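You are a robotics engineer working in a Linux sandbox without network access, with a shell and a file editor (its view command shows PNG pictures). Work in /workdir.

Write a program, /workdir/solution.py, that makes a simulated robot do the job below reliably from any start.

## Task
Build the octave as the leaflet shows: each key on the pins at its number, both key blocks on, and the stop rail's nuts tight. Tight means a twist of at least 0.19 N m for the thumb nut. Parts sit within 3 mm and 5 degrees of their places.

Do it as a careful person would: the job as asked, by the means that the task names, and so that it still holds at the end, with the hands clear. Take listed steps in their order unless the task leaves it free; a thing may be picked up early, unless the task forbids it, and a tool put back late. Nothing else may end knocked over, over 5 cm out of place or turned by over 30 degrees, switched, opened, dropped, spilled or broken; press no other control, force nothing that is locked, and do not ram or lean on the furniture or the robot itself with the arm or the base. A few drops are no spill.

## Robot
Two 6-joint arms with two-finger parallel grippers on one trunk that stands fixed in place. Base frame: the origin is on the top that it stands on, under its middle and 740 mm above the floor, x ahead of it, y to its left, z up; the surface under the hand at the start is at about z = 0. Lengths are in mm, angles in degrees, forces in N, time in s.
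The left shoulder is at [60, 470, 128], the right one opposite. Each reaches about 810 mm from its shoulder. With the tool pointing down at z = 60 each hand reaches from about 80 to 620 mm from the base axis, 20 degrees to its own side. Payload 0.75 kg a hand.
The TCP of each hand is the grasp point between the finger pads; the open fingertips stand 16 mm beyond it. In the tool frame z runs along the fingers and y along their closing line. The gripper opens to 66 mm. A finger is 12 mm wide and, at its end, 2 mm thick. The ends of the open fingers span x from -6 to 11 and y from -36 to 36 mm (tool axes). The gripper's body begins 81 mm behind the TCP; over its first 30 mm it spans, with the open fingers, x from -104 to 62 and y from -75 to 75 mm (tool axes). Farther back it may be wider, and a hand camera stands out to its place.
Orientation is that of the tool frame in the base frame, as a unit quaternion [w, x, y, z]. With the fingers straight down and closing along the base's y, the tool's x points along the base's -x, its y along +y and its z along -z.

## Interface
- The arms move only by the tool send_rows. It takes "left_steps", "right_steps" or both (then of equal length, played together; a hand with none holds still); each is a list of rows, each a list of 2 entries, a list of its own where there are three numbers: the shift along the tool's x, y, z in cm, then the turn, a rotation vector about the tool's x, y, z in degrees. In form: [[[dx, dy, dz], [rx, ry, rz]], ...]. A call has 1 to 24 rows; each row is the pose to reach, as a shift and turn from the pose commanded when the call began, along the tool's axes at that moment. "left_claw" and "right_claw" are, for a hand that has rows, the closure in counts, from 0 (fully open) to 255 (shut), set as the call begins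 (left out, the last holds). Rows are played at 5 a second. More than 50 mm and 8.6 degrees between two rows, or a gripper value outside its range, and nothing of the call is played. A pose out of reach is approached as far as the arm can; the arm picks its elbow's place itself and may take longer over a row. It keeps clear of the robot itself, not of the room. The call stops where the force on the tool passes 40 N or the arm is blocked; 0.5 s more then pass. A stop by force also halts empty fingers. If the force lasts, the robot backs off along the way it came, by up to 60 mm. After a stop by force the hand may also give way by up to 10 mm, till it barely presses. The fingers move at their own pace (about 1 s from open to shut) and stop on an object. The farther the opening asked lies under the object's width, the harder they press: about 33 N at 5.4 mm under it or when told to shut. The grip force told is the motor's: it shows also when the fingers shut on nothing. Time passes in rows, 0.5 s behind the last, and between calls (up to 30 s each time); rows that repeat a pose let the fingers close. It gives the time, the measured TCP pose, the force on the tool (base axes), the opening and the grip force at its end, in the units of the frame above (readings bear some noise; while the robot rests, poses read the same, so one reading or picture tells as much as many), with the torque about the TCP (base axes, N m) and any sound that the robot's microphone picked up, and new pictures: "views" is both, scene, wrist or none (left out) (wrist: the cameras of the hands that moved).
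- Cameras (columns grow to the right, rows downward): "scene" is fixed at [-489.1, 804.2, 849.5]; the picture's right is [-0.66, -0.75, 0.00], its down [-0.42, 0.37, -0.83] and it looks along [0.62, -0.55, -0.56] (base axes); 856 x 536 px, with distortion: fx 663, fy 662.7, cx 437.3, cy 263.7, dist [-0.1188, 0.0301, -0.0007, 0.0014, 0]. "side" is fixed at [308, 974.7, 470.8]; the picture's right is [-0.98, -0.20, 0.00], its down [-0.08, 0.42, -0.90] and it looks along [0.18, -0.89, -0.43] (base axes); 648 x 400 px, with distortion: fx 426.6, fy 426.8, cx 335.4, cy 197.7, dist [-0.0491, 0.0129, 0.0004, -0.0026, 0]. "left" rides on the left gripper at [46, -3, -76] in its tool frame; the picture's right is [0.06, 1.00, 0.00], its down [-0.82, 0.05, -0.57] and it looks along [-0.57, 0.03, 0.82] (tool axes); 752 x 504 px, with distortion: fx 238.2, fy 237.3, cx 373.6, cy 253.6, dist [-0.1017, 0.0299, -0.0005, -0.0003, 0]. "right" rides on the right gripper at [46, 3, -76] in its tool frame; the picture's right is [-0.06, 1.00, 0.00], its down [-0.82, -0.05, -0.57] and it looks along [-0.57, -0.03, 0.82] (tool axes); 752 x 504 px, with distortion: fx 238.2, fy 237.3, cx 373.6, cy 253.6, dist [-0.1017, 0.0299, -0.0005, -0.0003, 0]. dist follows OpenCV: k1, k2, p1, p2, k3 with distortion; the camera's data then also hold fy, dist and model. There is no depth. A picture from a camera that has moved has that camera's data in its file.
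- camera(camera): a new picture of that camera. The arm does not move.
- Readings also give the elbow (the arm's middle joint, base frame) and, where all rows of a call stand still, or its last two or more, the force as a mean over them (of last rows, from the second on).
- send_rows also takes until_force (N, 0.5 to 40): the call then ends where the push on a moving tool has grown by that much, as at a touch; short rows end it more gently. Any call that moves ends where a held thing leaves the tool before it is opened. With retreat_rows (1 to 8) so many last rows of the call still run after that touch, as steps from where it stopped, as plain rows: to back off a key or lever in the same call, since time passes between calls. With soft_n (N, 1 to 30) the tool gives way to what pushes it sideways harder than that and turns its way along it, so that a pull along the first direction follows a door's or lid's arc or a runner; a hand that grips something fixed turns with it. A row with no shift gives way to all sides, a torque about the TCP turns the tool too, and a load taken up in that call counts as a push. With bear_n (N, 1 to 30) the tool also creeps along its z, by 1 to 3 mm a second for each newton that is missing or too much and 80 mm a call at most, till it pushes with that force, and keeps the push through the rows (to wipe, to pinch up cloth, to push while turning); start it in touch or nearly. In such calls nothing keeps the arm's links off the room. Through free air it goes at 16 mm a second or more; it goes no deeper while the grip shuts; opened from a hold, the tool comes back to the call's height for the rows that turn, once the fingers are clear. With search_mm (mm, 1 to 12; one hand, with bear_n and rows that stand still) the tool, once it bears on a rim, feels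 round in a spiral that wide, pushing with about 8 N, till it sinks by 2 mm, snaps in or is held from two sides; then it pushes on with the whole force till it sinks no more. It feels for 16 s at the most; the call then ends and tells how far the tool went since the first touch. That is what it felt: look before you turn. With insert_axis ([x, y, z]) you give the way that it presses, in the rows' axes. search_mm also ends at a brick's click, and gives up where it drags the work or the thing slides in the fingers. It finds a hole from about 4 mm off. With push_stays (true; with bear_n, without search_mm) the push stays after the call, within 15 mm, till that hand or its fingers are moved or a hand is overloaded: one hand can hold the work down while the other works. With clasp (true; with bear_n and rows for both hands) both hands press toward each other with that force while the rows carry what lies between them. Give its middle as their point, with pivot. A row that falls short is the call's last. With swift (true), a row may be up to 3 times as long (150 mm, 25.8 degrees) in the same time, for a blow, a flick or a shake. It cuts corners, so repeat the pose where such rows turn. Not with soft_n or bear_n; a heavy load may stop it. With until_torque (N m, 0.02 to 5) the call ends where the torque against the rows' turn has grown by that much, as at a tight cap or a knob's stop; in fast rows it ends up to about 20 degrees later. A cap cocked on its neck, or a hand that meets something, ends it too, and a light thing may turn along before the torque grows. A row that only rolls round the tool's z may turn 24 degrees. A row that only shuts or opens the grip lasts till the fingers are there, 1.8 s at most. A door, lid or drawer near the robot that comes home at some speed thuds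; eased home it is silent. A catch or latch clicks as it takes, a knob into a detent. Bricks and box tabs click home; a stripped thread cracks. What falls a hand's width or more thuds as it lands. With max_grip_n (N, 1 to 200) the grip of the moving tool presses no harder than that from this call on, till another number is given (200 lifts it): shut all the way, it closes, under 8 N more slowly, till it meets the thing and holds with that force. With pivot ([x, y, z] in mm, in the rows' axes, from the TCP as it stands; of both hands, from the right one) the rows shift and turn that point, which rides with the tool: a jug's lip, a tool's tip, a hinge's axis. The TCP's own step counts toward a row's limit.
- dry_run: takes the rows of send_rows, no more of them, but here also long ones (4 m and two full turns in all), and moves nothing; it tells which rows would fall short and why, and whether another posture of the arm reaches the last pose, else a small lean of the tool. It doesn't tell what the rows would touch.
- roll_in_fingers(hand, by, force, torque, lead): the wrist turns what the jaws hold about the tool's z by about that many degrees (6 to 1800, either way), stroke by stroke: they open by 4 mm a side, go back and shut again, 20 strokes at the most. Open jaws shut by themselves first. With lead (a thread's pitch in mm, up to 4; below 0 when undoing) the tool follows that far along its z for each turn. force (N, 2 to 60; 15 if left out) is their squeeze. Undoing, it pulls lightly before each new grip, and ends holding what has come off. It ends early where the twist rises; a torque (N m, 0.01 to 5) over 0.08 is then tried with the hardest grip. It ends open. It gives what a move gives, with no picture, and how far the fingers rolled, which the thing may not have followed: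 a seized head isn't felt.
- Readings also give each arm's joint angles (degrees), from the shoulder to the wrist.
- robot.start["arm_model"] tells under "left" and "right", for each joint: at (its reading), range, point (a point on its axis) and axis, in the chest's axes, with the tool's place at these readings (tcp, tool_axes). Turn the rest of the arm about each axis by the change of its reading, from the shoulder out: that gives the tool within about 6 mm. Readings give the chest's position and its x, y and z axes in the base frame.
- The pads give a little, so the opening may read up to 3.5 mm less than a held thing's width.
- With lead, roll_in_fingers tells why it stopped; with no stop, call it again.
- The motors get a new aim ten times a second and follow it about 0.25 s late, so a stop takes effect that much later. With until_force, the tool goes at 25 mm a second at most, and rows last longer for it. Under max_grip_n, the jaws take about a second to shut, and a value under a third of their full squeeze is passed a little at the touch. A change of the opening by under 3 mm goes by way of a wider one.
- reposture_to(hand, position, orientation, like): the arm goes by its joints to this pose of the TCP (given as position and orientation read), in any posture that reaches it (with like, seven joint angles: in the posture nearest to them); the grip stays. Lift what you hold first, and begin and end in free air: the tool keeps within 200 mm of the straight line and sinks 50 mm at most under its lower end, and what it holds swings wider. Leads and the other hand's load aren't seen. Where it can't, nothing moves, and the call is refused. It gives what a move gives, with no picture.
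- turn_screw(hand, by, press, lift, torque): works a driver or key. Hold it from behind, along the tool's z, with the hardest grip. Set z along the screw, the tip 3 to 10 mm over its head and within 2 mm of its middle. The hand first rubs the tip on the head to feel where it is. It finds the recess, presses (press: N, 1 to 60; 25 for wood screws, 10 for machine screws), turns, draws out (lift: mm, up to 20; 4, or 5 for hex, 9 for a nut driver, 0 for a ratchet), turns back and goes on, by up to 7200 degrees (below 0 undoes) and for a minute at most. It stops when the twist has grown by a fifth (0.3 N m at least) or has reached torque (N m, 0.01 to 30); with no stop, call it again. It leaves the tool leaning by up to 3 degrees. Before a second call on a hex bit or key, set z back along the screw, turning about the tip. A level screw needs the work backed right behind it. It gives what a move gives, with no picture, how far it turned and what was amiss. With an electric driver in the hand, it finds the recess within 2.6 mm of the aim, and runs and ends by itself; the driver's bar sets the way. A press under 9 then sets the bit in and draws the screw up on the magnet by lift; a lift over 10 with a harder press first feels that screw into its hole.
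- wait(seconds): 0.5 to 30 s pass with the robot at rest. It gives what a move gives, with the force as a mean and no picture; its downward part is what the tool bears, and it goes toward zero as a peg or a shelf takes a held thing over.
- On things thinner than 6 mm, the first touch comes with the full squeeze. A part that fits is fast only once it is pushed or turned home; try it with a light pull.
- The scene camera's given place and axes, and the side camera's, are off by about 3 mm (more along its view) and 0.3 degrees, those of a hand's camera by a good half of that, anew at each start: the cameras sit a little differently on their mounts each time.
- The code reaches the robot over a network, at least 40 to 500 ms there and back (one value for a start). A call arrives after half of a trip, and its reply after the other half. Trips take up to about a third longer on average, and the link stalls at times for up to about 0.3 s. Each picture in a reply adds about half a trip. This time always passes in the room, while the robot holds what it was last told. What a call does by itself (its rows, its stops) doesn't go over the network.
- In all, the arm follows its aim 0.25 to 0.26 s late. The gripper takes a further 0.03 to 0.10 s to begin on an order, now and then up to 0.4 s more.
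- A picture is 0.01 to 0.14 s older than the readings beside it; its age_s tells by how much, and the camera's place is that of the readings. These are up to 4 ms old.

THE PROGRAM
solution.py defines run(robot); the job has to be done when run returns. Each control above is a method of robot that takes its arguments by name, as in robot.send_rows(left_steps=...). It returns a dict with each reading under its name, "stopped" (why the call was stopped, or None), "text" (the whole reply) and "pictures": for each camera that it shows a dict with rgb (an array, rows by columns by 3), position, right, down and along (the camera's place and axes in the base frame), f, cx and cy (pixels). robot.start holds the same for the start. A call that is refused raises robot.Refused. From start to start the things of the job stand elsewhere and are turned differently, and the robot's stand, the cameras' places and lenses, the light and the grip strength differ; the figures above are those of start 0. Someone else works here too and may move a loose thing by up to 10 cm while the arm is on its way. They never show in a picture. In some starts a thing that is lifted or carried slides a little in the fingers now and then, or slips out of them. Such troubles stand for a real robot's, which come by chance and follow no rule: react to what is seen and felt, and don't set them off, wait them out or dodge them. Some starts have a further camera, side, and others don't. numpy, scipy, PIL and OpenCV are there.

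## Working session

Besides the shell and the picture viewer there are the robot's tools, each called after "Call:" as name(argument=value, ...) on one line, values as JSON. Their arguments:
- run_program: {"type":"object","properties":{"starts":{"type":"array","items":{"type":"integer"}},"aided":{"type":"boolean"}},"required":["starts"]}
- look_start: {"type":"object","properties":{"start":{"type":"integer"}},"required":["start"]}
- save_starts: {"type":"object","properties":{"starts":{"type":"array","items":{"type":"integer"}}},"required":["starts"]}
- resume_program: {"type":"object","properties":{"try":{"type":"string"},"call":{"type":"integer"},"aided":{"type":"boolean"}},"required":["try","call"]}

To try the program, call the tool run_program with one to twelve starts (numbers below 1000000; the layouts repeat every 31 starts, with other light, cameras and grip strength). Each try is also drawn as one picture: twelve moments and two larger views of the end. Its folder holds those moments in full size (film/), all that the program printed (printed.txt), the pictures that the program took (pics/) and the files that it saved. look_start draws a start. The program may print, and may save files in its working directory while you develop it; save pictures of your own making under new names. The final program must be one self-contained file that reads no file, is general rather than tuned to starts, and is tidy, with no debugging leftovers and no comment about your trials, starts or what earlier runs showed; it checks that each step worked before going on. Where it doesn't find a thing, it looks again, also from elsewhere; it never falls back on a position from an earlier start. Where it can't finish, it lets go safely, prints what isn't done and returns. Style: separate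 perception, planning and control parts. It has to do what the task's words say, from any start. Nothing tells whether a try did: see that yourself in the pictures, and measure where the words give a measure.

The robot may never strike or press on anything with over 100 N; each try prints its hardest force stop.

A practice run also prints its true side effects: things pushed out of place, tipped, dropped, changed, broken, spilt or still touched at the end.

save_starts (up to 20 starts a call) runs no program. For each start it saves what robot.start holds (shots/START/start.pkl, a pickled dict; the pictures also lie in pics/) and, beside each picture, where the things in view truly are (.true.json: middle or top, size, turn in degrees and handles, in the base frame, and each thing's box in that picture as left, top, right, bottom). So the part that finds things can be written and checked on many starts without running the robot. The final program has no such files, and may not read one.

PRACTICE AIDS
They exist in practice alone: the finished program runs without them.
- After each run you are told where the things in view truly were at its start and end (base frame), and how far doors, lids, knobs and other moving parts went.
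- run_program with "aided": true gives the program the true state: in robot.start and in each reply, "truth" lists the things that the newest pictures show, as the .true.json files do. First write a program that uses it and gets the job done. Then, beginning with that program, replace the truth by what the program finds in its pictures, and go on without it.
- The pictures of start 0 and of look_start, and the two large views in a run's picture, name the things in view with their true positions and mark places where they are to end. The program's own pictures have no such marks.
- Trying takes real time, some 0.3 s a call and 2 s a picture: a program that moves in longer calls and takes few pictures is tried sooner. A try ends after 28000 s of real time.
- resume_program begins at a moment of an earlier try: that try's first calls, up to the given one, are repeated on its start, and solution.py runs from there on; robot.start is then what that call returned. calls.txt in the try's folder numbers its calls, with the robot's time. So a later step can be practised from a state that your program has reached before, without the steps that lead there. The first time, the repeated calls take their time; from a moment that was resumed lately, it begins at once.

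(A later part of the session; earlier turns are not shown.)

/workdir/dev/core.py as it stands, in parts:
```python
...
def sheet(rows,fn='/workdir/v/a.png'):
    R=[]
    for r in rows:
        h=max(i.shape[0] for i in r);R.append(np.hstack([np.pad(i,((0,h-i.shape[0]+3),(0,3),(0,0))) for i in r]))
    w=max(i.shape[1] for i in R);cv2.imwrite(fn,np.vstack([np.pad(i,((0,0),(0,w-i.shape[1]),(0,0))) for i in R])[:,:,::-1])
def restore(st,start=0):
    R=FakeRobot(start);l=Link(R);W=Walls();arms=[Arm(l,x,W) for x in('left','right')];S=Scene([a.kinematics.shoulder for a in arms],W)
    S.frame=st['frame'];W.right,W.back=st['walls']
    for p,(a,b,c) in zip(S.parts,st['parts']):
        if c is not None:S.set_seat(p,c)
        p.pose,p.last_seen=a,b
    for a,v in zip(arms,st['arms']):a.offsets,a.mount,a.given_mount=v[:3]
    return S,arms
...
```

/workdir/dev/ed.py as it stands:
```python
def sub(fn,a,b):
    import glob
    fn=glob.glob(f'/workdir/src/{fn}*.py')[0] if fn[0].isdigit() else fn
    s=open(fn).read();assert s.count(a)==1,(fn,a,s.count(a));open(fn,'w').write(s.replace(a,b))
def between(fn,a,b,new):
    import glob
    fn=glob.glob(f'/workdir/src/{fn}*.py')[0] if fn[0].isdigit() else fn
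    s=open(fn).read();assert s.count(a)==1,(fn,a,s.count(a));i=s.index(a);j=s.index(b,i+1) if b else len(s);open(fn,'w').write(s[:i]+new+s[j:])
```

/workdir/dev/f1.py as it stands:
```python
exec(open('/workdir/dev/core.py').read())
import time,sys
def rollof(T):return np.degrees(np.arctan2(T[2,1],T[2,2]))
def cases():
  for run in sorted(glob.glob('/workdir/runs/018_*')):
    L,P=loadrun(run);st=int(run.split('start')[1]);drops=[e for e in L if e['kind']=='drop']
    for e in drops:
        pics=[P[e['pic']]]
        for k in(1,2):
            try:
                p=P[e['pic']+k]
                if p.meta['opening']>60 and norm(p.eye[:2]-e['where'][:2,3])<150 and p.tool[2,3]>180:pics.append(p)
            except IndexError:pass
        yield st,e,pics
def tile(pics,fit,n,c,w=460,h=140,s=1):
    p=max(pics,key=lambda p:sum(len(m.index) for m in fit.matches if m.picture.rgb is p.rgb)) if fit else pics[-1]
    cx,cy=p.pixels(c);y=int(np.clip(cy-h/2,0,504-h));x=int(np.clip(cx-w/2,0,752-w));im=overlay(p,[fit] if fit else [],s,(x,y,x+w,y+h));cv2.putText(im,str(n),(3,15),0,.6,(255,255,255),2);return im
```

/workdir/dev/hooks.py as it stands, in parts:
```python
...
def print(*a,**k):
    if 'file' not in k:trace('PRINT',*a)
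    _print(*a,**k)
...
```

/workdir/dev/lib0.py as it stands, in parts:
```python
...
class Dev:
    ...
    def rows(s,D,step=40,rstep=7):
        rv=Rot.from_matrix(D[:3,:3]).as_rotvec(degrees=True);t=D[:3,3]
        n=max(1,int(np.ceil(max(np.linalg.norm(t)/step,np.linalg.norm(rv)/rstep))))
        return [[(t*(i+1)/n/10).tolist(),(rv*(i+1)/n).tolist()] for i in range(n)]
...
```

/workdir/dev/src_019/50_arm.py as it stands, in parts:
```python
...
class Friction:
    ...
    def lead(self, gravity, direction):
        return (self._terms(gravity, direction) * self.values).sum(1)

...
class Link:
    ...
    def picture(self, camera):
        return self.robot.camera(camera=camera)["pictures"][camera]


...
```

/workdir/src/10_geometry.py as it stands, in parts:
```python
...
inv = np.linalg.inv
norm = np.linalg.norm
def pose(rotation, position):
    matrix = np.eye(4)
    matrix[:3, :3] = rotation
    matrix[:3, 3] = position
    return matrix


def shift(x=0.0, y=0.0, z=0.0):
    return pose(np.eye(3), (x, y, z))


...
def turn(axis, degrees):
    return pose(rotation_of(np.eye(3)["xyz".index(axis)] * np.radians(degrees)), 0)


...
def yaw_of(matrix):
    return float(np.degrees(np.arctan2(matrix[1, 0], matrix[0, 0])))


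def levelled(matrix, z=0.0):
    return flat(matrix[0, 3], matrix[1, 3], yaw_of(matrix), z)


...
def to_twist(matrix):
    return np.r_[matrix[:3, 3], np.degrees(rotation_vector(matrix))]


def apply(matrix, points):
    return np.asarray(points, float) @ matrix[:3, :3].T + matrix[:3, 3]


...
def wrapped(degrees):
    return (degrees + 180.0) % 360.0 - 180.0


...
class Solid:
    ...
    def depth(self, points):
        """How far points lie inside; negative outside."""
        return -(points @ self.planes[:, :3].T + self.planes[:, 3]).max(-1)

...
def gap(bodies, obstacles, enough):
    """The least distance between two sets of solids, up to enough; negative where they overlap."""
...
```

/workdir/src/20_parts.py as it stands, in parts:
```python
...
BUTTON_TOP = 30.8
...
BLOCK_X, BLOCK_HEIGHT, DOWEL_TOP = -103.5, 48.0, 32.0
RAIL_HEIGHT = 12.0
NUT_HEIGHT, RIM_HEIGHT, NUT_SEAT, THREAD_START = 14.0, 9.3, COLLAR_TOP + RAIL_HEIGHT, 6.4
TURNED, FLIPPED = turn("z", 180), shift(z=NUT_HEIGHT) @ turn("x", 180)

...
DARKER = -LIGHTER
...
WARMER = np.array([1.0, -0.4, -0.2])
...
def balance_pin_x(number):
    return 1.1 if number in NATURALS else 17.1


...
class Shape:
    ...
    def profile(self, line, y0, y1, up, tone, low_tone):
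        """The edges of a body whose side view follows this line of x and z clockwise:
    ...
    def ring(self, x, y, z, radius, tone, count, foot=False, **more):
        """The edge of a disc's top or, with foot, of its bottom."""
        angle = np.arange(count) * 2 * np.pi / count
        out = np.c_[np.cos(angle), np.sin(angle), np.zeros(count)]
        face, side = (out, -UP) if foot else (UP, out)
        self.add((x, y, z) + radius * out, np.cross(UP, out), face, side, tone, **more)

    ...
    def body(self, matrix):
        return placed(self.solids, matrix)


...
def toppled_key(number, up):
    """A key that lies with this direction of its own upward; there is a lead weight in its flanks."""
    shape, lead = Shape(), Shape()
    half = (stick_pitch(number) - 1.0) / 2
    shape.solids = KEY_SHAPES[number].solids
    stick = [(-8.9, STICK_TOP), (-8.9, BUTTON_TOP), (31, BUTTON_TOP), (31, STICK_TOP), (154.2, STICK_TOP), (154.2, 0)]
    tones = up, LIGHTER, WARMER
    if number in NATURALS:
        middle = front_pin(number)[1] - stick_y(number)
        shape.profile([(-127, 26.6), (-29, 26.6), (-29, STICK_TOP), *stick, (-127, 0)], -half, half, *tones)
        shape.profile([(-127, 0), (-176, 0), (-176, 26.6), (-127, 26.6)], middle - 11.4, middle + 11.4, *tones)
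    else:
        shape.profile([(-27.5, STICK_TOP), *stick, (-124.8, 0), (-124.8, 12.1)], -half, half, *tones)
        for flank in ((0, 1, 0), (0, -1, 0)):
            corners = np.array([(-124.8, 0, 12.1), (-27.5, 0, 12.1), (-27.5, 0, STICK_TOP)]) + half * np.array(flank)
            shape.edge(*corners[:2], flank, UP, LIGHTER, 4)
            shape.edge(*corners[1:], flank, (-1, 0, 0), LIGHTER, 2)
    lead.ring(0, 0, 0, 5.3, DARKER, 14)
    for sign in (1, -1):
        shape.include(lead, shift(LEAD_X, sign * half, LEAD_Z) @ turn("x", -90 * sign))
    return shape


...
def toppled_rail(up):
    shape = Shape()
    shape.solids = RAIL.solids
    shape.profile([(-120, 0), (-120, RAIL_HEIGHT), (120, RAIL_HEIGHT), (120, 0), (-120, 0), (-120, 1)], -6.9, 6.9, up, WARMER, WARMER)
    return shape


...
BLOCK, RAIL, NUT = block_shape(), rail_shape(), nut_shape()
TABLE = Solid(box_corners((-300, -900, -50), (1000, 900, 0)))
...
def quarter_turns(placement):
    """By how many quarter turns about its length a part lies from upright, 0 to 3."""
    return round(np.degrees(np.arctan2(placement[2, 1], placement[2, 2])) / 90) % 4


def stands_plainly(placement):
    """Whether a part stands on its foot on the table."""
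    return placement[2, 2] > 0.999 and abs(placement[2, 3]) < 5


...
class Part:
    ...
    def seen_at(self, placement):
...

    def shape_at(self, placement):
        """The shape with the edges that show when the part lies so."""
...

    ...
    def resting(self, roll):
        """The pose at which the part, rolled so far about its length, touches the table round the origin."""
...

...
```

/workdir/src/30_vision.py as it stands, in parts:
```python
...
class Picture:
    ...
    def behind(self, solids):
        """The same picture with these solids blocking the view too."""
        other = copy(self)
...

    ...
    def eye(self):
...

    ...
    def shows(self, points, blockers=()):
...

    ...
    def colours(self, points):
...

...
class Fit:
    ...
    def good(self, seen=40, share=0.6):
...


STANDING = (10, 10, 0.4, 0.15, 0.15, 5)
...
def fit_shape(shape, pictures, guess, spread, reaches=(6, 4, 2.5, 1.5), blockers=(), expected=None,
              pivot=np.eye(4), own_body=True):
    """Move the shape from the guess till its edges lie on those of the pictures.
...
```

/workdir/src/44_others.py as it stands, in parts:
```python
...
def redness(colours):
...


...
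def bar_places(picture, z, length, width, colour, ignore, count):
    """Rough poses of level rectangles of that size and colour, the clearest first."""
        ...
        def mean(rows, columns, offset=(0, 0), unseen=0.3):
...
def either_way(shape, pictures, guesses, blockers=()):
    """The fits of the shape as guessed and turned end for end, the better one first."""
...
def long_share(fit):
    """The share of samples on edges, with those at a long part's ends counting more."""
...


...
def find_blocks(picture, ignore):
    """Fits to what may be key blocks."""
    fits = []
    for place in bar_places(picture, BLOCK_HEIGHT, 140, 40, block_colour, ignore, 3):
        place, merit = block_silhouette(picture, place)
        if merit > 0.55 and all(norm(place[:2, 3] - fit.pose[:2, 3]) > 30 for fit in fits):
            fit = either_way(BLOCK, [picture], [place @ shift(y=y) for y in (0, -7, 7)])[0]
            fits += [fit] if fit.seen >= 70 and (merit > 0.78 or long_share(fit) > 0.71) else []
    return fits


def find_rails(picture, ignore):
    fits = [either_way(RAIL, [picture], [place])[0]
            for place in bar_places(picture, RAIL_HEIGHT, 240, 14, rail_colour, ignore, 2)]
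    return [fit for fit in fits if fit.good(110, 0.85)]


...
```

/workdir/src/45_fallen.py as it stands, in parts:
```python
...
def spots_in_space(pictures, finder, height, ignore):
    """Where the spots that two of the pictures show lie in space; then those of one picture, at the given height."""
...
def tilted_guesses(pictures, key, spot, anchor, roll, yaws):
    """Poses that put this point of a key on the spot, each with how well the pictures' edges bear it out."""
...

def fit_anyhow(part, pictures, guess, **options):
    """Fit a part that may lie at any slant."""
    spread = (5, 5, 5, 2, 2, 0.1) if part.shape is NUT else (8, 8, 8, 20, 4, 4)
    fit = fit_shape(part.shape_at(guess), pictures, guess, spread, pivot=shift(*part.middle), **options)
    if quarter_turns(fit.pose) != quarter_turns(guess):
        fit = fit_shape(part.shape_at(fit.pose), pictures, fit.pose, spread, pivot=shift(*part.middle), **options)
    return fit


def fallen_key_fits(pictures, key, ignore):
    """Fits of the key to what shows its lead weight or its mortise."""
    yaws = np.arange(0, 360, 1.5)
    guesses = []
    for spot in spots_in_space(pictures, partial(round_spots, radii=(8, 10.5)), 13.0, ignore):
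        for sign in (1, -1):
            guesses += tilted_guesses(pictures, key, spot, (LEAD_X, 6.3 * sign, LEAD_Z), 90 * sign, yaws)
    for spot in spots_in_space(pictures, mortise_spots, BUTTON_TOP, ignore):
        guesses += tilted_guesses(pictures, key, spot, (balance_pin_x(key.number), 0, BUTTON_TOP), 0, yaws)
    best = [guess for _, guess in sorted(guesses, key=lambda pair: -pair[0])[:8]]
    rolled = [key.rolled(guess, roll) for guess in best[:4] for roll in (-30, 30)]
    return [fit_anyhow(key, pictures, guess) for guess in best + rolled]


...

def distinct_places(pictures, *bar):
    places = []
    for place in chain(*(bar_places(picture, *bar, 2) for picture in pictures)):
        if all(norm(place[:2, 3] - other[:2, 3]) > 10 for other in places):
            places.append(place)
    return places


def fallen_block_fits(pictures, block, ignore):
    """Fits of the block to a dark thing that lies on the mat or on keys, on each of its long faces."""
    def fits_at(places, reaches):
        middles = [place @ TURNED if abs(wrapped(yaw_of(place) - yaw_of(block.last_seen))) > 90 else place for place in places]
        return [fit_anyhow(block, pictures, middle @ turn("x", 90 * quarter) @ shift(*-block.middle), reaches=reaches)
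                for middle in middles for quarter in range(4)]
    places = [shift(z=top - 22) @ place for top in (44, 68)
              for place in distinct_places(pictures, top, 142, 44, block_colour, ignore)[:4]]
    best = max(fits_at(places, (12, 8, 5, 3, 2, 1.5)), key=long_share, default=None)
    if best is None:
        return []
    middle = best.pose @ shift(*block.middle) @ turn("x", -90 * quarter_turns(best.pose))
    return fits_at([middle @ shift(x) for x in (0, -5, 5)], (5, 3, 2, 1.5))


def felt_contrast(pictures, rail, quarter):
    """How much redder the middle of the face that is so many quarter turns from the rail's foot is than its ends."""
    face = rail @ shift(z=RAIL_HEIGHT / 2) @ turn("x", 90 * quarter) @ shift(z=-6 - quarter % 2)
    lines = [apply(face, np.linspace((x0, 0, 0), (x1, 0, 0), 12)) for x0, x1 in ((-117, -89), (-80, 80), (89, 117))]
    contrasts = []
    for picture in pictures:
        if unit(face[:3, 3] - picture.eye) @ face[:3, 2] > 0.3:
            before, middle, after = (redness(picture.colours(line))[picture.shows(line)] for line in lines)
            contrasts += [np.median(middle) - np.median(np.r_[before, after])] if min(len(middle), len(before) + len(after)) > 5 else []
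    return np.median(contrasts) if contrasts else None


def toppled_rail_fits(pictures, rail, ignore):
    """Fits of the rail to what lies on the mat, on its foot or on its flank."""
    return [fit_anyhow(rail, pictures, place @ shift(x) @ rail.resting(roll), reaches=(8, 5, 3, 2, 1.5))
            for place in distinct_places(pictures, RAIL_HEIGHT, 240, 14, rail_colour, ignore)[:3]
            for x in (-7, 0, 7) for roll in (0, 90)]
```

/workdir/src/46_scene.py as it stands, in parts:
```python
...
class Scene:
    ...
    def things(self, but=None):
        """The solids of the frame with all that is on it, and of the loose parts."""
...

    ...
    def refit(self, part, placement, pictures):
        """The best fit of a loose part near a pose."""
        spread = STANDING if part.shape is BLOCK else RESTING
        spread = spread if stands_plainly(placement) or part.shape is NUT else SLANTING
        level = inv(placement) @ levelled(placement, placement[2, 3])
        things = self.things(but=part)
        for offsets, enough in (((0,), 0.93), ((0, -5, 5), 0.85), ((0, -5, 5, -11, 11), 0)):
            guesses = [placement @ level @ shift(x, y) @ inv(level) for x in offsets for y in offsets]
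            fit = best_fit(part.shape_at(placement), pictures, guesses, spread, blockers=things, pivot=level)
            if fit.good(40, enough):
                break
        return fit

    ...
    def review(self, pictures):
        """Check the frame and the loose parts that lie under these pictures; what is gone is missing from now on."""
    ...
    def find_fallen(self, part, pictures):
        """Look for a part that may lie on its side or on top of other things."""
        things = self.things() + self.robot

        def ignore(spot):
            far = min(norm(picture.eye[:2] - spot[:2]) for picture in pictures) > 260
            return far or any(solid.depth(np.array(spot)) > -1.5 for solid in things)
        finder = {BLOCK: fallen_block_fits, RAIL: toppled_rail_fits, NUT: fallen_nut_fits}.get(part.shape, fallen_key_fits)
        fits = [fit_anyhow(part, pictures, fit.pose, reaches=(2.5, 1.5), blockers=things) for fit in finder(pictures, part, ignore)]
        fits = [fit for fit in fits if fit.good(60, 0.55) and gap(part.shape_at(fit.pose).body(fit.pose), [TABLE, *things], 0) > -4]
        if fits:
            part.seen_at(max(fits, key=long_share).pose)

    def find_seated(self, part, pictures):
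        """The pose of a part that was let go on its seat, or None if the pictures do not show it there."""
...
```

View /workdir/v/a.png

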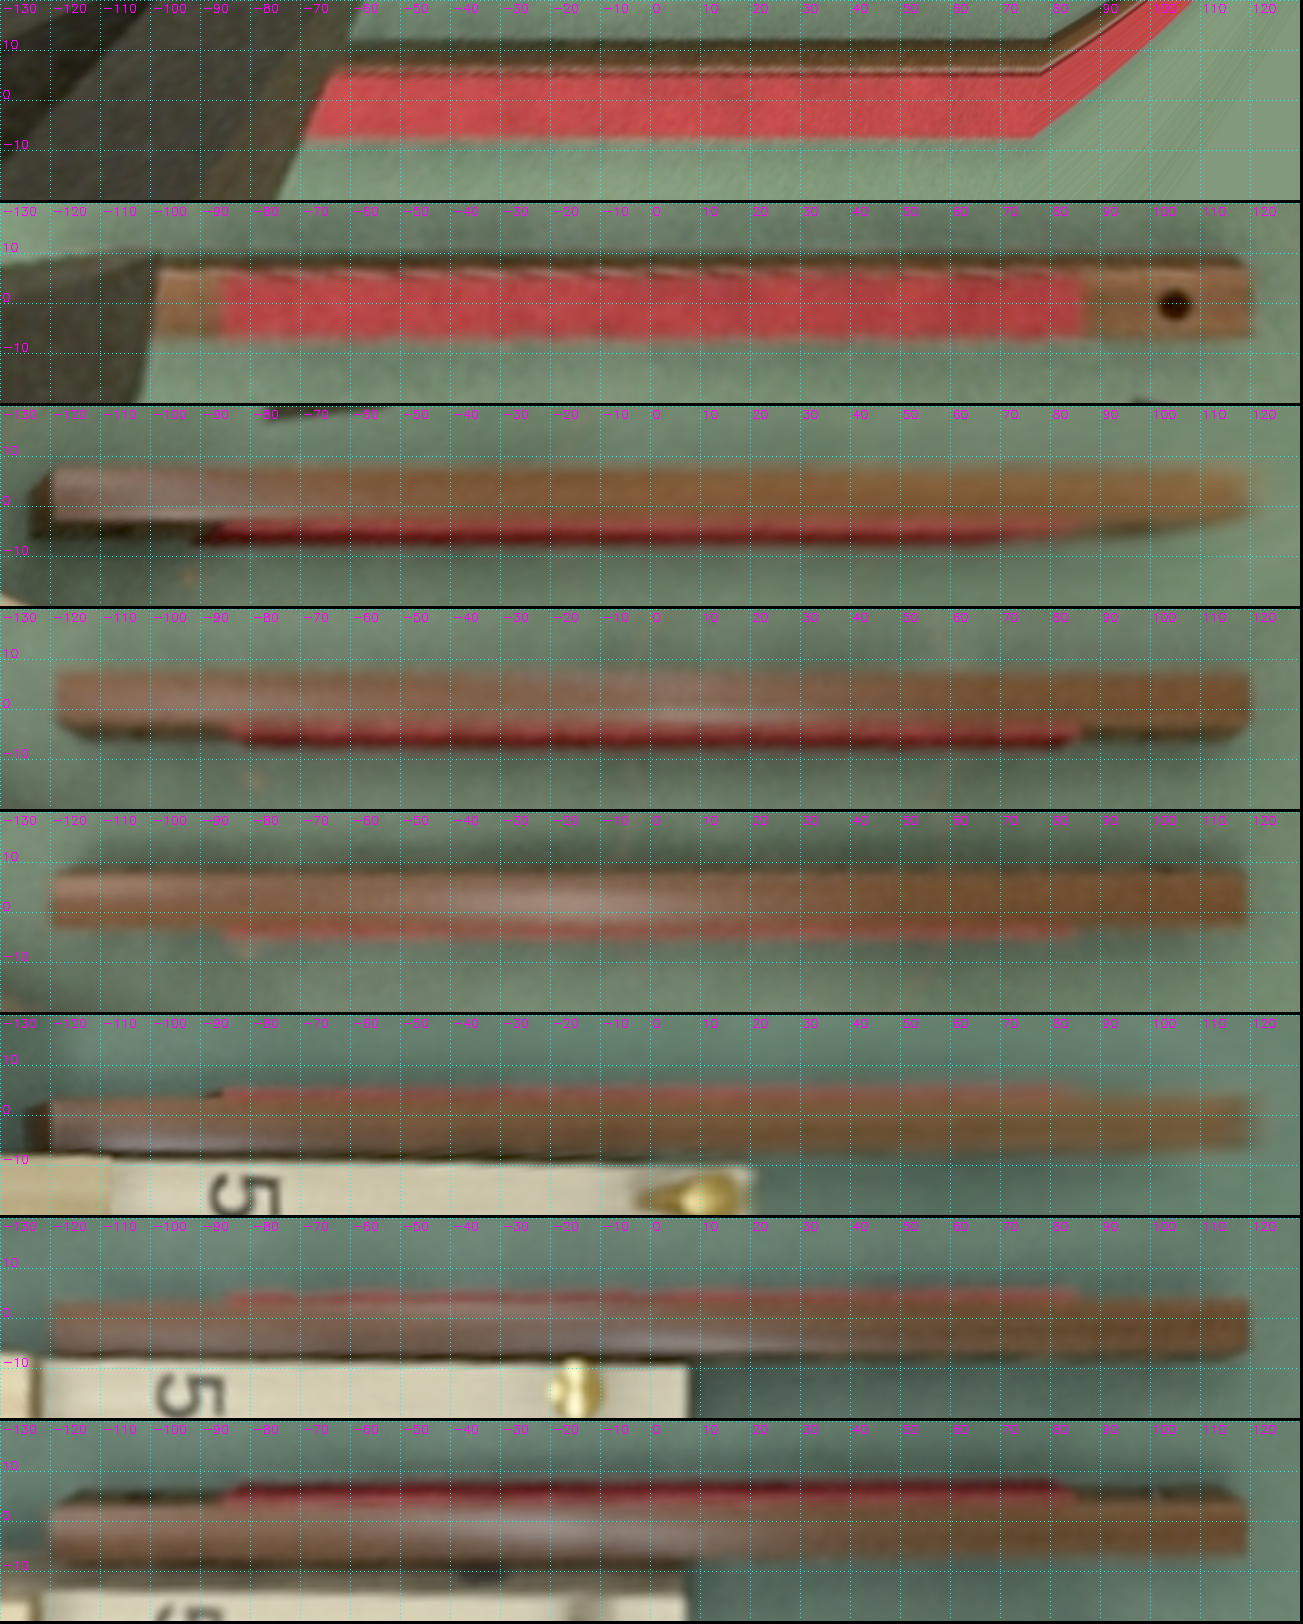

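```bash
cd /workdir && cat > /tmp/e3.py <<'EOF'
exec(open('dev/ed.py').read())
sub('20','''    shape.profile([(-120, 0), (-120, RAIL_HEIGHT), (120, RAIL_HEIGHT), (120, 0), (-120, 0), (-120, 1)], -6.9, 6.9, up, WARMER, WARMER)
''','''    shape.profile(RAIL_PROFILE + RAIL_PROFILE[:2], -6.9, 6.9, up, WARMER, WARMER)
''')
sub('20','''RAIL_HEIGHT = 12.0
''','''RAIL_HEIGHT = 12.0
RAIL_PROFILE = [(-120, 2), (-120, RAIL_HEIGHT), (120, RAIL_HEIGHT), (120, 2), (86, 2), (86, 0), (-86, 0), (-86, 2)]
''')
between('45','def felt_contrast','\x00' and None,'''def toppled_rail_fits(pictures, rail, ignore):
    """Fits of the rail to what lies on the mat, on each of its long faces."""
    return [fit_anyhow(rail, pictures, place @ shift(x) @ rail.resting(roll), reaches=(8, 5, 3, 2, 1.5))
            for place in distinct_places(pictures, RAIL_HEIGHT, 240, 14, rail_colour, ignore)[:3]
            for x in (-7, 0, 7) for roll in (180 * any(felt_is_up(picture, place) for picture in pictures), 90, 270)]


''')
sub('44','''def find_rails(picture, ignore):
    fits = [either_way(RAIL, [picture], [place])[0]
            for place in bar_places(picture, RAIL_HEIGHT, 240, 14, rail_colour, ignore, 2)]
    return [fit for fit in fits if fit.good(110, 0.85)]
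''','''def felt_is_up(picture, rail):
    """Whether the top of a rail that lies level is redder in the middle than at the ends."""
    lines = [apply(rail, np.linspace((x0, 0, RAIL_HEIGHT), (x1, 0, RAIL_HEIGHT), 12)) for x0, x1 in ((-115, -92), (-78, 78), (92, 115))]
    before, middle, after = (redness(picture.colours(line))[picture.shows(line)] for line in lines)
    return min(len(middle), len(before) + len(after)) > 5 and np.median(middle) - np.median(np.r_[before, after]) > 0.3


def find_rails(picture, ignore):
    fits = [either_way(RAIL, [picture], [place])[0]
            for place in bar_places(picture, RAIL_HEIGHT, 240, 14, rail_colour, ignore, 2)]
    return [fit for fit in fits if fit.good(110, 0.85) and not felt_is_up(picture, fit.pose)]
''')
sub('45','''    for spot in spots_in_space(pictures, mortise_spots, BUTTON_TOP, ignore):
        guesses += tilted_guesses(pictures, key, spot, (balance_pin_x(key.number), 0, BUTTON_TOP), 0, yaws)
''','''    for finder, z, roll in ((mortise_spots, BUTTON_TOP, 0), (partial(round_spots, radii=(4.5,)), 0, 180)):
        for spot in spots_in_space(pictures, finder, BUTTON_TOP, ignore):
            guesses += tilted_guesses(pictures, key, spot, (balance_pin_x(key.number), 0, z), roll, yaws)
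''')
sub('45','"""Fits of the key to what shows its lead weight or its mortise."""','"""Fits of the key to what shows its lead weight, or its balance hole from above or below."""')
sub('20','''    lead.ring(0, 0, 0, 5.3, DARKER, 14)
''','''    lead.ring(0, 0, 0, 5.3, DARKER, 14)
''')
between('45','def fallen_block_fits','def toppled_rail_fits','''def fallen_block_fits(pictures, block, ignore):
    """Fits of the block, on each of its long faces, to a dark thing that lies on the mat, on keys or against them."""
    def fits_at(places, reaches):
        middles = [place @ TURNED if abs(wrapped(yaw_of(place) - yaw_of(block.lost_at))) > 90 else place for place in places]
        return [fit_anyhow(block, pictures, middle @ turn("x", 90 * quarter) @ shift(*-block.middle), reaches=reaches)
                for middle in middles for quarter in range(4)]
    best = None
    for top, pitches in ((44, (0,)), (58, (-13, 13)), (70, (0,)), (104, (0,))):
        places = [shift(z=top - 22) @ place @ turn("y", pitch)
                  for place in distinct_places(pictures, top, 142, 44, block_colour, ignore)[:3] for pitch in pitches]
        best = max(filter(None, [best, *fits_at(places, (12, 8, 5, 3, 2, 1.5))]), key=long_share, default=None)
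        if best and long_share(best) > 0.75:
            break
    if best is None:
        return []
    middle = best.pose @ shift(*block.middle) @ turn("x", -90 * quarter_turns(best.pose))
    return fits_at([middle @ shift(x) for x in (0, -5, 5)], (5, 3, 2, 1.5))


''')
sub('46','solid.depth(np.array(spot)) > -1.5','solid.depth(np.array(spot)) > -4')
EOF
python3 /tmp/e3.py; (timeout 560 python3 dev/g1.py k 3 9 10 13 14 22 26 > /tmp/k.txt 2>&1 &) ; timeout 280 python3 dev/g1.py r;timeout 280 python3 dev/g1.py b 8 10 12 14 15 1; cat /tmp/k.txt
```

```text
1 33 stop rail 3 discover gone [] (474, 0.97, [439.0, 442.0, 6.0], 0, 0) [438.0, 448.0, 6.0] 0 0 2 3s
2 34 stop rail 2 discover gone [] (294, 0.94, [467.0, 489.0, 6.0], 0, 0) [470.0, 482.0, 6.0] 0 3 5 6s
3 35 stop rail 2 fallen gone [] (199, 0.83, [595.0, 340.0, 7.0], -115, 0) [590.0, 342.0, 6.0] 180 2 5 10s
4 36 stop rail 3 fallen gone [] (529, 0.77, [482.0, 451.0, 9.0], -75, 0) [481.0, 450.0, 7.0] 90 1 6 16s
5 38 stop rail 3 discover gone [] (486, 0.98, [531.0, 437.0, 6.0], 0, 0) [533.0, 434.0, 6.0] 0 2 3 3s
6 39 stop rail 3 fallen gone [] (543, 0.81, [547.0, 365.0, 7.0], 89, 0) [545.0, 363.0, 7.0] 90 4 10 20s
1 33 left key block 2 fallen gone [] (333, 0.87, [214.0, 477.0, 20.0], -91, -1) [212.0, 481.0, 20.0] 90 0 9 13s
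8 36 right key block 3 fallen gone [] False [340.0, -501.0, 39.0] 12 0 18 24s
10 38 right key block 3 fallen gone [] (520, 0.82, [321.0, -502.0, 32.0], 89, -9) [321.0, -503.0, 32.0] 87 3 15 25s
12 39 right key block 3 fallen gone [] False [250.0, -451.0, 43.0] 16 0 14 24s
14 42 right key block 3 fallen gone ['key 8'] (677, 0.71, [299.0, -420.0, 48.0], 0, 1) [298.0, -421.0, 50.0] 0 5 19 31s
15 44 left key block 2 fallen gone [] (355, 0.78, [319.0, 407.0, 32.0], 93, -11) [323.0, 405.0, 34.0] 90 0 8 15s
3 33 key 9 3 fallen gone [] (604, 0.93, [412.0, -29.0, 66.0], -107, -13) [419.0, -22.0, 66.0] 107 2 11 27s
9 35 key 1 3 fallen gone ['key 4'] (645, 0.89, [389.0, 252.0, 19.0], -63, 0) [387.0, 255.0, 19.0] 63 4 15 27s
10 35 key 3 3 fallen gone [] (653, 0.83, [380.0, 29.0, 81.0], -72, -13) [378.0, 32.0, 80.0] 73 1 10 26s
13 36 key 2 3 fallen gone [] (534, 0.92, [389.0, 49.0, 43.0], -171, 2) [389.0, 48.0, 42.0] 171 1 9 22s
14 36 key 6 3 fallen gone [] False [361.0, 29.0, 74.0] 70 1 11 20s
22 39 key 9 3 fallen gone [] (584, 0.95, [405.0, -51.0, 73.0], -74, -13) [402.0, -50.0, 73.0] 75 1 12 25s
26 42 key 9 3 fallen gone [] (535, 0.93, [394.0, -165.0, 35.0], -91, 1) [394.0, -167.0, 36.0] 90 1 8 25s
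```

```bash
cd /workdir && cat > /tmp/e4.py <<'EOF'
exec(open('dev/ed.py').read())
between('45','def fit_anyhow','def fallen_key_fits','''def level_axes(part, placement):
    """Level axes through a placed part's middle, as a pose on the part."""
    return inv(placement) @ pose(levelled(placement)[:3, :3], apply(placement, part.middle))


def fit_anyhow(part, pictures, guess, **options):
    """Fit a part that may lie at any slant."""
    spread = {NUT: (5, 5, 5, 2, 2, 15), RAIL: (8, 8, 0.5, 1, 1, 4)}.get(part.shape, (8, 8, 8, 20, 4, 4))
    fit = fit_shape(part.shape_at(guess), pictures, guess, spread, pivot=level_axes(part, guess), **options)
    if quarter_turns(fit.pose) != quarter_turns(guess):
        fit = fit_shape(part.shape_at(fit.pose), pictures, fit.pose, spread, pivot=level_axes(part, fit.pose), **options)
    return fit


''')
sub('45','''    return [fit_anyhow(rail, pictures, place @ shift(x) @ rail.resting(roll), reaches=(8, 5, 3, 2, 1.5))
            for place in distinct_places(pictures, RAIL_HEIGHT, 240, 14, rail_colour, ignore)[:3]
            for x in (-7, 0, 7) for roll in (180 * any(felt_is_up(picture, place) for picture in pictures), 90, 270)]
''','''    fits = []
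    for place in distinct_places(pictures, RAIL_HEIGHT, 240, 14, rail_colour, ignore)[:3]:
        place = either_way(RAIL, pictures, [place])[0].pose
        rolls = (180,) if any(felt_is_up(picture, place) for picture in pictures) else (0, 90, 270)
        fits += [fit_anyhow(rail, pictures, levelled(place) @ rail.resting(roll)) for roll in rolls]
    return fits
''')
sub('46','''        spread = STANDING if part.shape is BLOCK else RESTING
        spread = spread if stands_plainly(placement) or part.shape is NUT else SLANTING
        level = inv(placement) @ levelled(placement, placement[2, 3])
''','''        slanting = np.abs(placement[2, :3]).max() < 0.999 and part.shape is not NUT
        spread = SLANTING if slanting else STANDING if part.shape is BLOCK else RESTING
        level = level_axes(part, placement)
''')
EOF
python3 /tmp/e4.py; cat > dev/g4.py <<'EOF'
exec(open('/workdir/dev/f1.py').read())
n=0;rows=[]
for st,e,pics in cases():
    if e['part'] not in(12,13):continue
    n+=1
    if n not in(8,12):continue
    S,arms=restore(pics[-1].meta['state']);part=S.parts[13];part.lost_at=e['where'];things=S.things()+S.robot
    ign=lambda s:any(o.depth(np.array(s))>-4 for o in things)
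    for top in(44,58,70):print(top,[to_twist(p)[[0,1,5]] for p in distinct_places(pics,top,142,44,block_colour,ign)])
    fits=sorted(fallen_block_fits(pics,part,ign),key=long_share)[::-1]
    for f in fits[:4]:print(f.seen,round(f.share,2),round(long_share(f),2),apply(f.pose,part.middle),round(rollof(f.pose)),round(np.degrees(np.arcsin(f.pose[2,0]))),gap(BLOCK.body(f.pose),[TABLE,*things],0))
    rows.append([tile([p],fits[0],n,apply(fits[0].pose,part.middle),230,170,2) for p in pics])
sheet(rows)
EOF
(timeout 280 python3 dev/g1.py r > /tmp/k.txt &);python3 dev/g4.py; sleep 25; cat /tmp/k.txt
```

```text
44 [array([ 379.09, -322.51,    0.  ]), array([ 145.21, -428.89,  130.99]), array([ 411.59, -322.11,    0.  ]), array([ 335.  , -495.97,  114.08]), array([ 214.32, -299.65,    0.  ]), array([ 242.66, -301.41,  173.24])]
58 [array([ 139.43, -433.17,  152.11]), array([ 347.09, -390.51,    0.  ]), array([ 341.1 , -499.82,  114.08]), array([  18.92, -333.61,   88.73]), array([ 212.32, -309.65,    0.  ])]
70 [array([ 146.61, -432.44,  152.11]), array([ 349.09, -398.51,    0.  ]), array([ 344.56, -502.65,  114.08]), array([  33.4 , -338.91,   92.96]), array([ 283.77, -328.44,  173.24]), array([ 212.32, -321.65,    0.  ])]
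555 0.84 0.79 [ 339.47 -501.49   37.41] -1 12 -1.632664663164153
555 0.84 0.78 [ 339.54 -501.59   37.6 ] -1 12 -1.1613910588542335
557 0.78 0.68 [ 338.95 -499.64   38.3 ] -1 11 0
382 0.63 0.64 [ 337.12 -500.18   31.05] -83 12 -5.6388978560472545
44 [array([ 143.42, -436.24,   97.18]), array([ 331.76, -293.66,    4.23]), array([ -20.46, -175.65,   97.18]), array([ -21.27, -145.11,   92.96]), array([ 259.56, -457.01,    0.  ]), array([ -70.62, -544.  ,   92.96])]
58 [array([ 153.75, -434.35,  101.41]), array([ 175.4 , -419.13,  135.21]), array([  -4.84, -193.42,  101.41]), array([-101.7 , -529.2 ,    8.45]), array([ 260.5 , -453.34,  177.46]), array([ -51.26, -530.98,   92.96])]
70 [array([ 165.51, -431.98,  101.41]), array([ 187.15, -417.47,  139.44]), array([   3.38, -183.6 ,  101.41]), array([  23.06, -152.69,   71.83]), array([ 250.23, -447.5 ,    4.23]), array([ -31.8 , -519.96,   92.96])]
55 0.82 0.77 [   9.78 -180.95   74.56] -129 -5 0
53 0.81 0.76 [  11.39 -184.65   76.02] -129 -4 0
52 0.81 0.75 [   9.67 -180.96   74.68] 51 -4 0
51 0.8 0.74 [  13.08 -188.41   77.25] -129 -4 0
1 33 stop rail 3 discover gone [] (474, 0.97, [439.0, 442.0, 6.0], 0, 0) [438.0, 448.0, 6.0] 0 0 2 2s
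2 34 stop rail 2 discover gone [] (294, 0.94, [467.0, 489.0, 6.0], 0, 0) [470.0, 482.0, 6.0] 0 2 3 3s
3 35 stop rail 2 fallen gone [] (261, 0.81, [592.0, 339.0, 7.0], 178, 0) [590.0, 342.0, 6.0] 180 2 5 8s
4 36 stop rail 3 fallen gone [] (486, 0.76, [482.0, 450.0, 7.0], 0, 0) [481.0, 450.0, 7.0] 90 1 6 12s
5 38 stop rail 3 discover gone [] (486, 0.98, [531.0, 437.0, 6.0], 0, 0) [533.0, 434.0, 6.0] 0 1 3 3s
6 39 stop rail 3 fallen gone [] (540, 0.81, [547.0, 365.0, 7.0], -90, 0) [545.0, 363.0, 7.0] 90 2 6 13s
```

View /workdir/v/a.png

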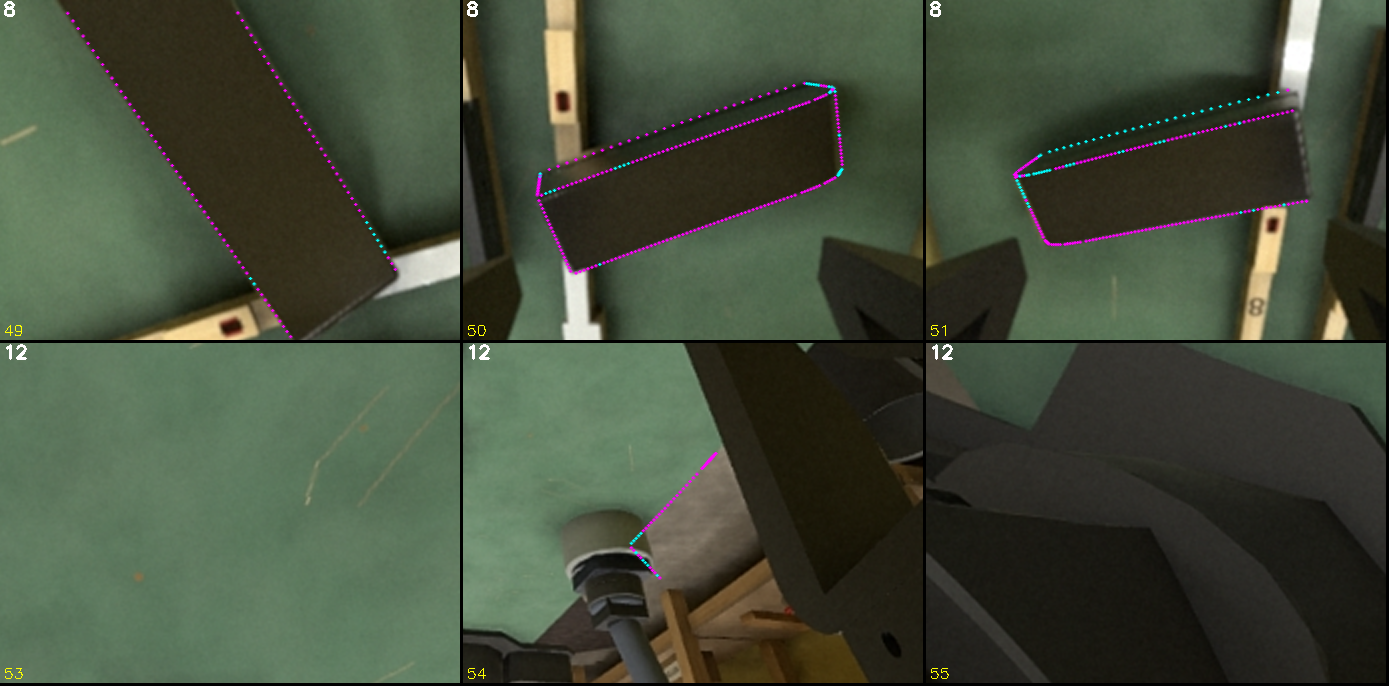

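```bash
cd /workdir && cat > dev/g3.py <<'EOF'
exec(open('/workdir/dev/f1.py').read())
def fc(picture, rail, y):
    lines = [apply(rail, np.linspace((x0, y, RAIL_HEIGHT), (x1, y, RAIL_HEIGHT), 12)) for x0, x1 in ((-115, -92), (-78, 78), (92, 115))]
    before, middle, after = (redness(picture.colours(line))[picture.shows(line)] for line in lines)
    return np.median(middle) - np.median(np.r_[before, after]) if min(len(middle), len(before) + len(after)) > 5 else np.nan
n=0
for st,e,pics in cases():
    if e['part']!=14:continue
    n+=1
    pl=distinct_places(pics, RAIL_HEIGHT, 240, 14, rail_colour, lambda s:norm(np.array(s[:2])-e['where'][:2,3])>100)[0]
    T=levelled(either_way(RAIL,pics,[pl])[0].pose)
    for p in pics:print(n,apply(inv(T),p.eye).round(),np.array([fc(p,T,y) for y in range(-10,11,1)]).round(1))
EOF
python3 dev/g3.py
```

```text
1 [-178.  -74.  185.] [-0.   0.1  0.1  0.2  0.1  0.1  0.1  0.1  0.   0.   0.   0.   0.1  0.1  0.1  0.1  0.   0.   0.  -0.  -0. ]
1 [ 10. -69. 274.] [-0. -0.  0.  0.  0.  0.  0. -0. -0. -0. -0. -0. -0. -0. -0. -0. -0. -0.  0.  0.  0.]
1 [ -1.  66. 276.] [-0.  -0.1 -0.  -0.  -0.1 -0.1 -0.1 -0.1 -0.1 -0.1 -0.  -0.  -0.  -0.1 -0.  -0.   0.   0.   0.   0.  -0. ]
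2 [157. -84. 188.] [-0.1 -0.  -0.  -0.  -0.   0.   0.   0.   0.  -0.   0.  -0.  -0.   0.   0.  -0.  -0.  -0.1 -0.1 -0.2 -0.2]
2 [ -1. -67. 275.] [-0.1 -0.1 -0.   0.   0.   0.   0.   0.   0.   0.   0.   0.   0.   0.   0.   0.  -0.  -0.1 -0.1 -0.2 -0.2]
3 [ 30. 110. 187.] [-0.  -0.1 -0.1  0.1  0.1 -0.  -0.   0.   0.   0.   0.   0.   0.   0.   0.   0.1 -0.2 -0.   0.1  0.1  0.2]
3 [-38. 109. 281.] [0.  0.1 0.2 0.4 0.6 0.7 0.7 0.7 0.7 0.7 0.7 0.7 0.7 0.7 0.6 0.5 0.4 0.3 0.3 0.3 0.1]
4 [-193.  -62.  186.] [ 0.1  0.3  0.6  1.   1.   0.8  0.5  0.4  0.3  0.2  0.1  0.1  0.1  0.1  0.1  0.1  0.1  0.   0.   0.  -0. ]
4 [  8. -83. 281.] [ 0.1  0.3  0.7  1.   0.9  0.6  0.4  0.2  0.1 -0.  -0.  -0.  -0.  -0.  -0.  -0.  -0.  -0.  -0.  -0.   0. ]
4 [ -4.  53. 278.] [ 0.   0.1  0.2  0.4  0.5  0.5  0.3  0.1 -0.  -0.1 -0.  -0.  -0.  -0.   0.  -0.   0.   0.   0.   0.   0. ]
5 [-194.  -47.  186.] [ 0.  -0.  -0.  -0.   0.   0.   0.1  0.   0.   0.   0.   0.   0.   0.1  0.1  0.   0.   0.   0.   0.  -0. ]
5 [ 16. -72. 279.] [ 0.  0.  0.  0. -0. -0. -0. -0. -0. -0. -0. -0. -0. -0. -0. -0. -0. -0. -0.  0.  0.]
5 [ -0.  62. 278.] [-0.  -0.  -0.  -0.  -0.  -0.  -0.  -0.  -0.1 -0.1 -0.1 -0.  -0.  -0.  -0.  -0.  -0.   0.   0.   0.   0. ]
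6 [196.  22. 185.] [-0.   0.1  0.2  0.4  0.6  0.5  0.3  0.2  0.1  0.1  0.1  0.1  0.1  0.1  0.1  0.1  0.   0.   0.   0.1  0.1]
6 [ -2.  51. 278.] [ 0.   0.1  0.2  0.4  0.6  0.5  0.3  0.1 -0.  -0.  -0.  -0.  -0.  -0.  -0.1 -0.   0.   0.   0.   0.1  0.1]
6 [  0. -81. 280.] [ 0.1  0.3  0.7  1.1  1.   0.6  0.4  0.2  0.  -0.  -0.  -0.1 -0.1 -0.1 -0.1 -0.1 -0.  -0.   0.1  0.   0. ]
```

```bash
cd /workdir && cat > /tmp/e5.py <<'EOF'
exec(open('dev/ed.py').read())
between('44','def felt_is_up','def find_rails','''def roll_by_felt(pictures, rail):
    """By how many degrees a rail that lies there is rolled from upright, told by where its red felt shows."""
    def contrast(picture, y):
        lines = [apply(rail, np.linspace((x0, y, RAIL_HEIGHT), (x1, y, RAIL_HEIGHT), 12))
                 for x0, x1 in ((-115, -92), (-78, 78), (92, 115))]
        before, middle, after = (redness(picture.colours(line))[picture.shows(line)] for line in lines)
        return np.median(middle) - np.median(np.r_[before, after]) if min(len(middle), len(before) + len(after)) > 5 else 0.0
    left, top, right = (np.mean(sorted(contrast(picture, y) for picture in pictures)[-2:]) for y in (6, 0, -6))
    return 180 if top > 0.3 else 0 if max(left, right) < 0.35 else 90 if left > right else 270


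''')
sub('44','not felt_is_up(picture, fit.pose)]','not roll_by_felt([picture], fit.pose)]')
between('45','def toppled_rail_fits',None,'''def toppled_rail_fits(pictures, rail, ignore):
    """Fits of the rail to what lies on the mat, on any of its long faces."""
    places = [levelled(either_way(RAIL, pictures, [place])[0].pose)
              for place in distinct_places(pictures, RAIL_HEIGHT, 240, 14, rail_colour, ignore)]
    return [fit_anyhow(rail, pictures, place @ rail.resting(roll_by_felt(pictures, place))) for place in places]


''')
sub('45','''def distinct_places(pictures, *bar):
    places = []
''','''def distinct_places(pictures, *bar):
    """The places of bars that the pictures show, those nearest to the middle of their views first."""
    places = []
''')
sub('45','''            places.append(place)
    return places
''','''            places.append(place)
    middle = np.mean([picture.eye[:2] for picture in pictures], axis=0)
    return sorted(places, key=lambda place: norm(place[:2, 3] - middle))[:4]
''')
sub('45','''        best = max(filter(None, [best, *fits_at(places, (12, 8, 5, 3, 2, 1.5))]), key=long_share, default=None)
''','''        fits = [fit for fit in [best, *fits_at(places, (12, 8, 5, 3, 2, 1.5))] if fit and fit.seen > 150]
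        best = max(fits, key=long_share, default=None)
''')
sub('45','block_colour, ignore)[:3] for pitch','block_colour, ignore) for pitch')
sub('46','''        things = self.things() + self.robot

        def ignore''','''        things = self.things() + self.robot
        pictures = [picture.behind(self.robot) for picture in pictures]

        def ignore''')
sub('46','''        fits = [fit_anyhow(part, pictures, fit.pose, reaches=(2.5, 1.5), blockers=things) for fit in finder(pictures, part, ignore)]
        fits = [fit for fit in fits if fit.good(60, 0.55) and gap(part.shape_at(fit.pose).body(fit.pose), [TABLE, *things], 0) > -4]
        if fits:
            part.seen_at(max(fits, key=long_share).pose)
''','''        fits = [fit_anyhow(part, pictures, fit.pose, reaches=(2.5, 1.5), blockers=things) for fit in finder(pictures, part, ignore)]
        fits = [fit for fit in fits if fit.good(90 if part.shape is NUT else 200, 0.62)
                and gap(part.shape_at(fit.pose).body(fit.pose), [TABLE, *things], 0) > -6]
        if fits:
            part.seen_at(max(fits, key=long_share).pose)
''')
EOF
python3 /tmp/e5.py; (timeout 500 python3 dev/g1.py b > /tmp/k.txt 2>&1 &);python3 dev/g1.py r; python3 dev/g1.py n 1 6 2; sleep 120; cat /tmp/k.txt
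```

```text
1 33 stop rail 3 discover gone [] (474, 0.97, [439.0, 442.0, 6.0], 0, 0) [438.0, 448.0, 6.0] 0 0 2 2s
2 34 stop rail 2 discover gone [] (294, 0.94, [467.0, 489.0, 6.0], 0, 0) [470.0, 482.0, 6.0] 0 2 4 4s
3 35 stop rail 2 fallen gone [] (261, 0.81, [592.0, 339.0, 7.0], 178, 0) [590.0, 342.0, 6.0] 180 2 4 8s
4 36 stop rail 3 fallen gone [] False [481.0, 450.0, 7.0] 90 1 6 10s
5 38 stop rail 3 discover gone [] (486, 0.98, [531.0, 437.0, 6.0], 0, 0) [533.0, 434.0, 6.0] 0 1 3 3s
6 39 stop rail 3 fallen gone [] (540, 0.81, [547.0, 365.0, 7.0], -90, 0) [545.0, 363.0, 7.0] 90 3 9 17s
1 33 right thumb nut 3 fallen gone [] (192, 0.89, [557.0, -337.0, 5.0], -179, -2)  0 2 13 18s
2 33 left thumb nut 3 discover gone [] (207, 0.87, [555.0, -341.0, 7.0], 0, 0)  0 0 9 10s
6 35 left thumb nut 3 fallen gone [] (257, 0.96, [385.0, -480.0, 8.0], 179, 1)  0 1 14 19s
1 33 left key block 2 fallen gone [] (333, 0.88, [214.0, 477.0, 20.0], -91, -1) [212.0, 481.0, 20.0] 90 0 8 12s
2 33 right key block 3 fallen gone [] (464, 0.88, [312.0, -465.0, 19.0], 91, 0) [325.0, -459.0, 20.0] 90 1 9 14s
3 34 left key block 3 fallen gone [] (510, 0.81, [265.0, 425.0, 21.0], -92, -1) [266.0, 422.0, 20.0] 90 1 13 28s
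4 34 right key block 3 fallen gone [] (583, 0.88, [322.0, -494.0, 21.0], 0, 0) [314.0, -494.0, 24.0] 0 3 11 17s
5 35 left key block 3 fallen gone [] (631, 0.82, [380.0, 408.0, 24.0], 1, 0) [378.0, 411.0, 24.0] 0 1 13 21s
6 35 right key block 3 fallen gone [] (664, 0.79, [253.0, -498.0, 22.0], 0, 0) [253.0, -498.0, 24.0] 0 1 12 17s
7 36 left key block 3 fallen gone [] (635, 0.83, [270.0, 440.0, 22.0], 0, 0) [270.0, 440.0, 24.0] 0 1 9 16s
8 36 right key block 3 fallen gone [] False [340.0, -501.0, 39.0] 12 0 14 23s
9 38 left key block 3 fallen gone [] (467, 0.85, [304.0, 428.0, 20.0], -92, 0) [307.0, 427.0, 20.0] 90 1 10 14s
10 38 right key block 3 fallen gone [] (523, 0.82, [321.0, -502.0, 32.0], 89, -9) [321.0, -503.0, 32.0] 87 2 12 21s
11 39 left key block 3 fallen gone [] (645, 0.88, [368.0, 418.0, 23.0], 0, 0) [367.0, 418.0, 24.0] 0 1 11 15s
```

```bash
cd /workdir && tail -5 /tmp/k.txt; cat > dev/g4.py <<'EOF'
exec(open('/workdir/dev/f1.py').read())
n=dict(b=0,r=0);rows=[]
_fa=fit_anyhow
def fit_anyhow(part,pics,guess,**o):
    f=_fa(part,pics,guess,**o)
    if 'blockers' in o:print('   ',f.seen,round(f.share,2),round(long_share(f),2),apply(f.pose,part.middle),round(rollof(f.pose)),round(yaw_of(f.pose)),round(np.degrees(np.arcsin(f.pose[2,0]))),gap(part.shape.body(f.pose),[TABLE,*o['blockers']],0));F.append(f)
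    return f
for st,e,pics in cases():
    w={12:'b',13:'b',14:'r'}.get(e['part'])
    if not w:continue
    n[w]+=1
    if (w,n[w]) not in(('b',8),('r',4)):continue
    F=[];print(w,n[w])
    S,arms=restore(pics[-1].meta['state']);part=S.parts[e['part']];part.pose=None;part.lost_at=e['where'];S.review(pics);S.find_fallen(part,pics)
    f=max(F,key=long_share);rows.append([tile([p],f,w,apply(f.pose,part.middle),260,220,2) for p in pics])
sheet(rows)
EOF
python3 dev/g4.py
```

```text
8 36 right key block 3 fallen gone [] False [340.0, -501.0, 39.0] 12 0 14 23s
9 38 left key block 3 fallen gone [] (467, 0.85, [304.0, 428.0, 20.0], -92, 0) [307.0, 427.0, 20.0] 90 1 10 14s
10 38 right key block 3 fallen gone [] (523, 0.82, [321.0, -502.0, 32.0], 89, -9) [321.0, -503.0, 32.0] 87 2 12 21s
11 39 left key block 3 fallen gone [] (645, 0.88, [368.0, 418.0, 23.0], 0, 0) [367.0, 418.0, 24.0] 0 1 11 15s
12 39 right key block 3 fallen gone [] (562, 0.82, [252.0, -451.0, 42.0], 0, 16) [250.0, -451.0, 43.0] 16 0 14 27s
r 4
    599 0.43 0.38 [449.1  439.16   7.13] 90 -164 1 -1.3230937102644935
    602 0.59 0.6 [481.79 448.97   6.8 ] -90 17 0 -1.0653120826096742
    602 0.36 0.33 [503.59 456.33   8.92] -90 17 0 0
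b 8
    555 0.84 0.79 [ 339.48 -501.49   37.43] -1 108 12 -1.5999310582732083
    398 0.62 0.62 [ 337.29 -499.94   30.9 ] 97 108 12 -4.244437031639897
    418 0.7 0.61 [ 339.58 -501.81   37.3 ] 179 108 12 0
    395 0.66 0.66 [ 337.05 -500.21   31.23] -82 108 12 -5.663957254151104
    555 0.83 0.78 [ 339.52 -501.55   37.52] -1 108 12 -1.3478732006033063
    408 0.4 0.32 [ 338.63 -506.41   30.65] 101 109 11 -4.043563467576817
    418 0.69 0.58 [ 340.04 -503.22   37.04] 179 108 11 0
    395 0.45 0.37 [ 338.77 -506.14   30.31] -80 108 11 -6.8572543208158265
    557 0.78 0.68 [ 338.97 -499.7    38.29] -1 108 11 0
    414 0.49 0.45 [ 336.32 -496.51   31.65] 96 108 11 -2.5854548139888607
    422 0.68 0.59 [ 337.27 -495.34   38.13] 179 108 12 0
    397 0.54 0.5 [ 336.71 -496.8    31.35] -86 107 10 -2.4824293322646866
```

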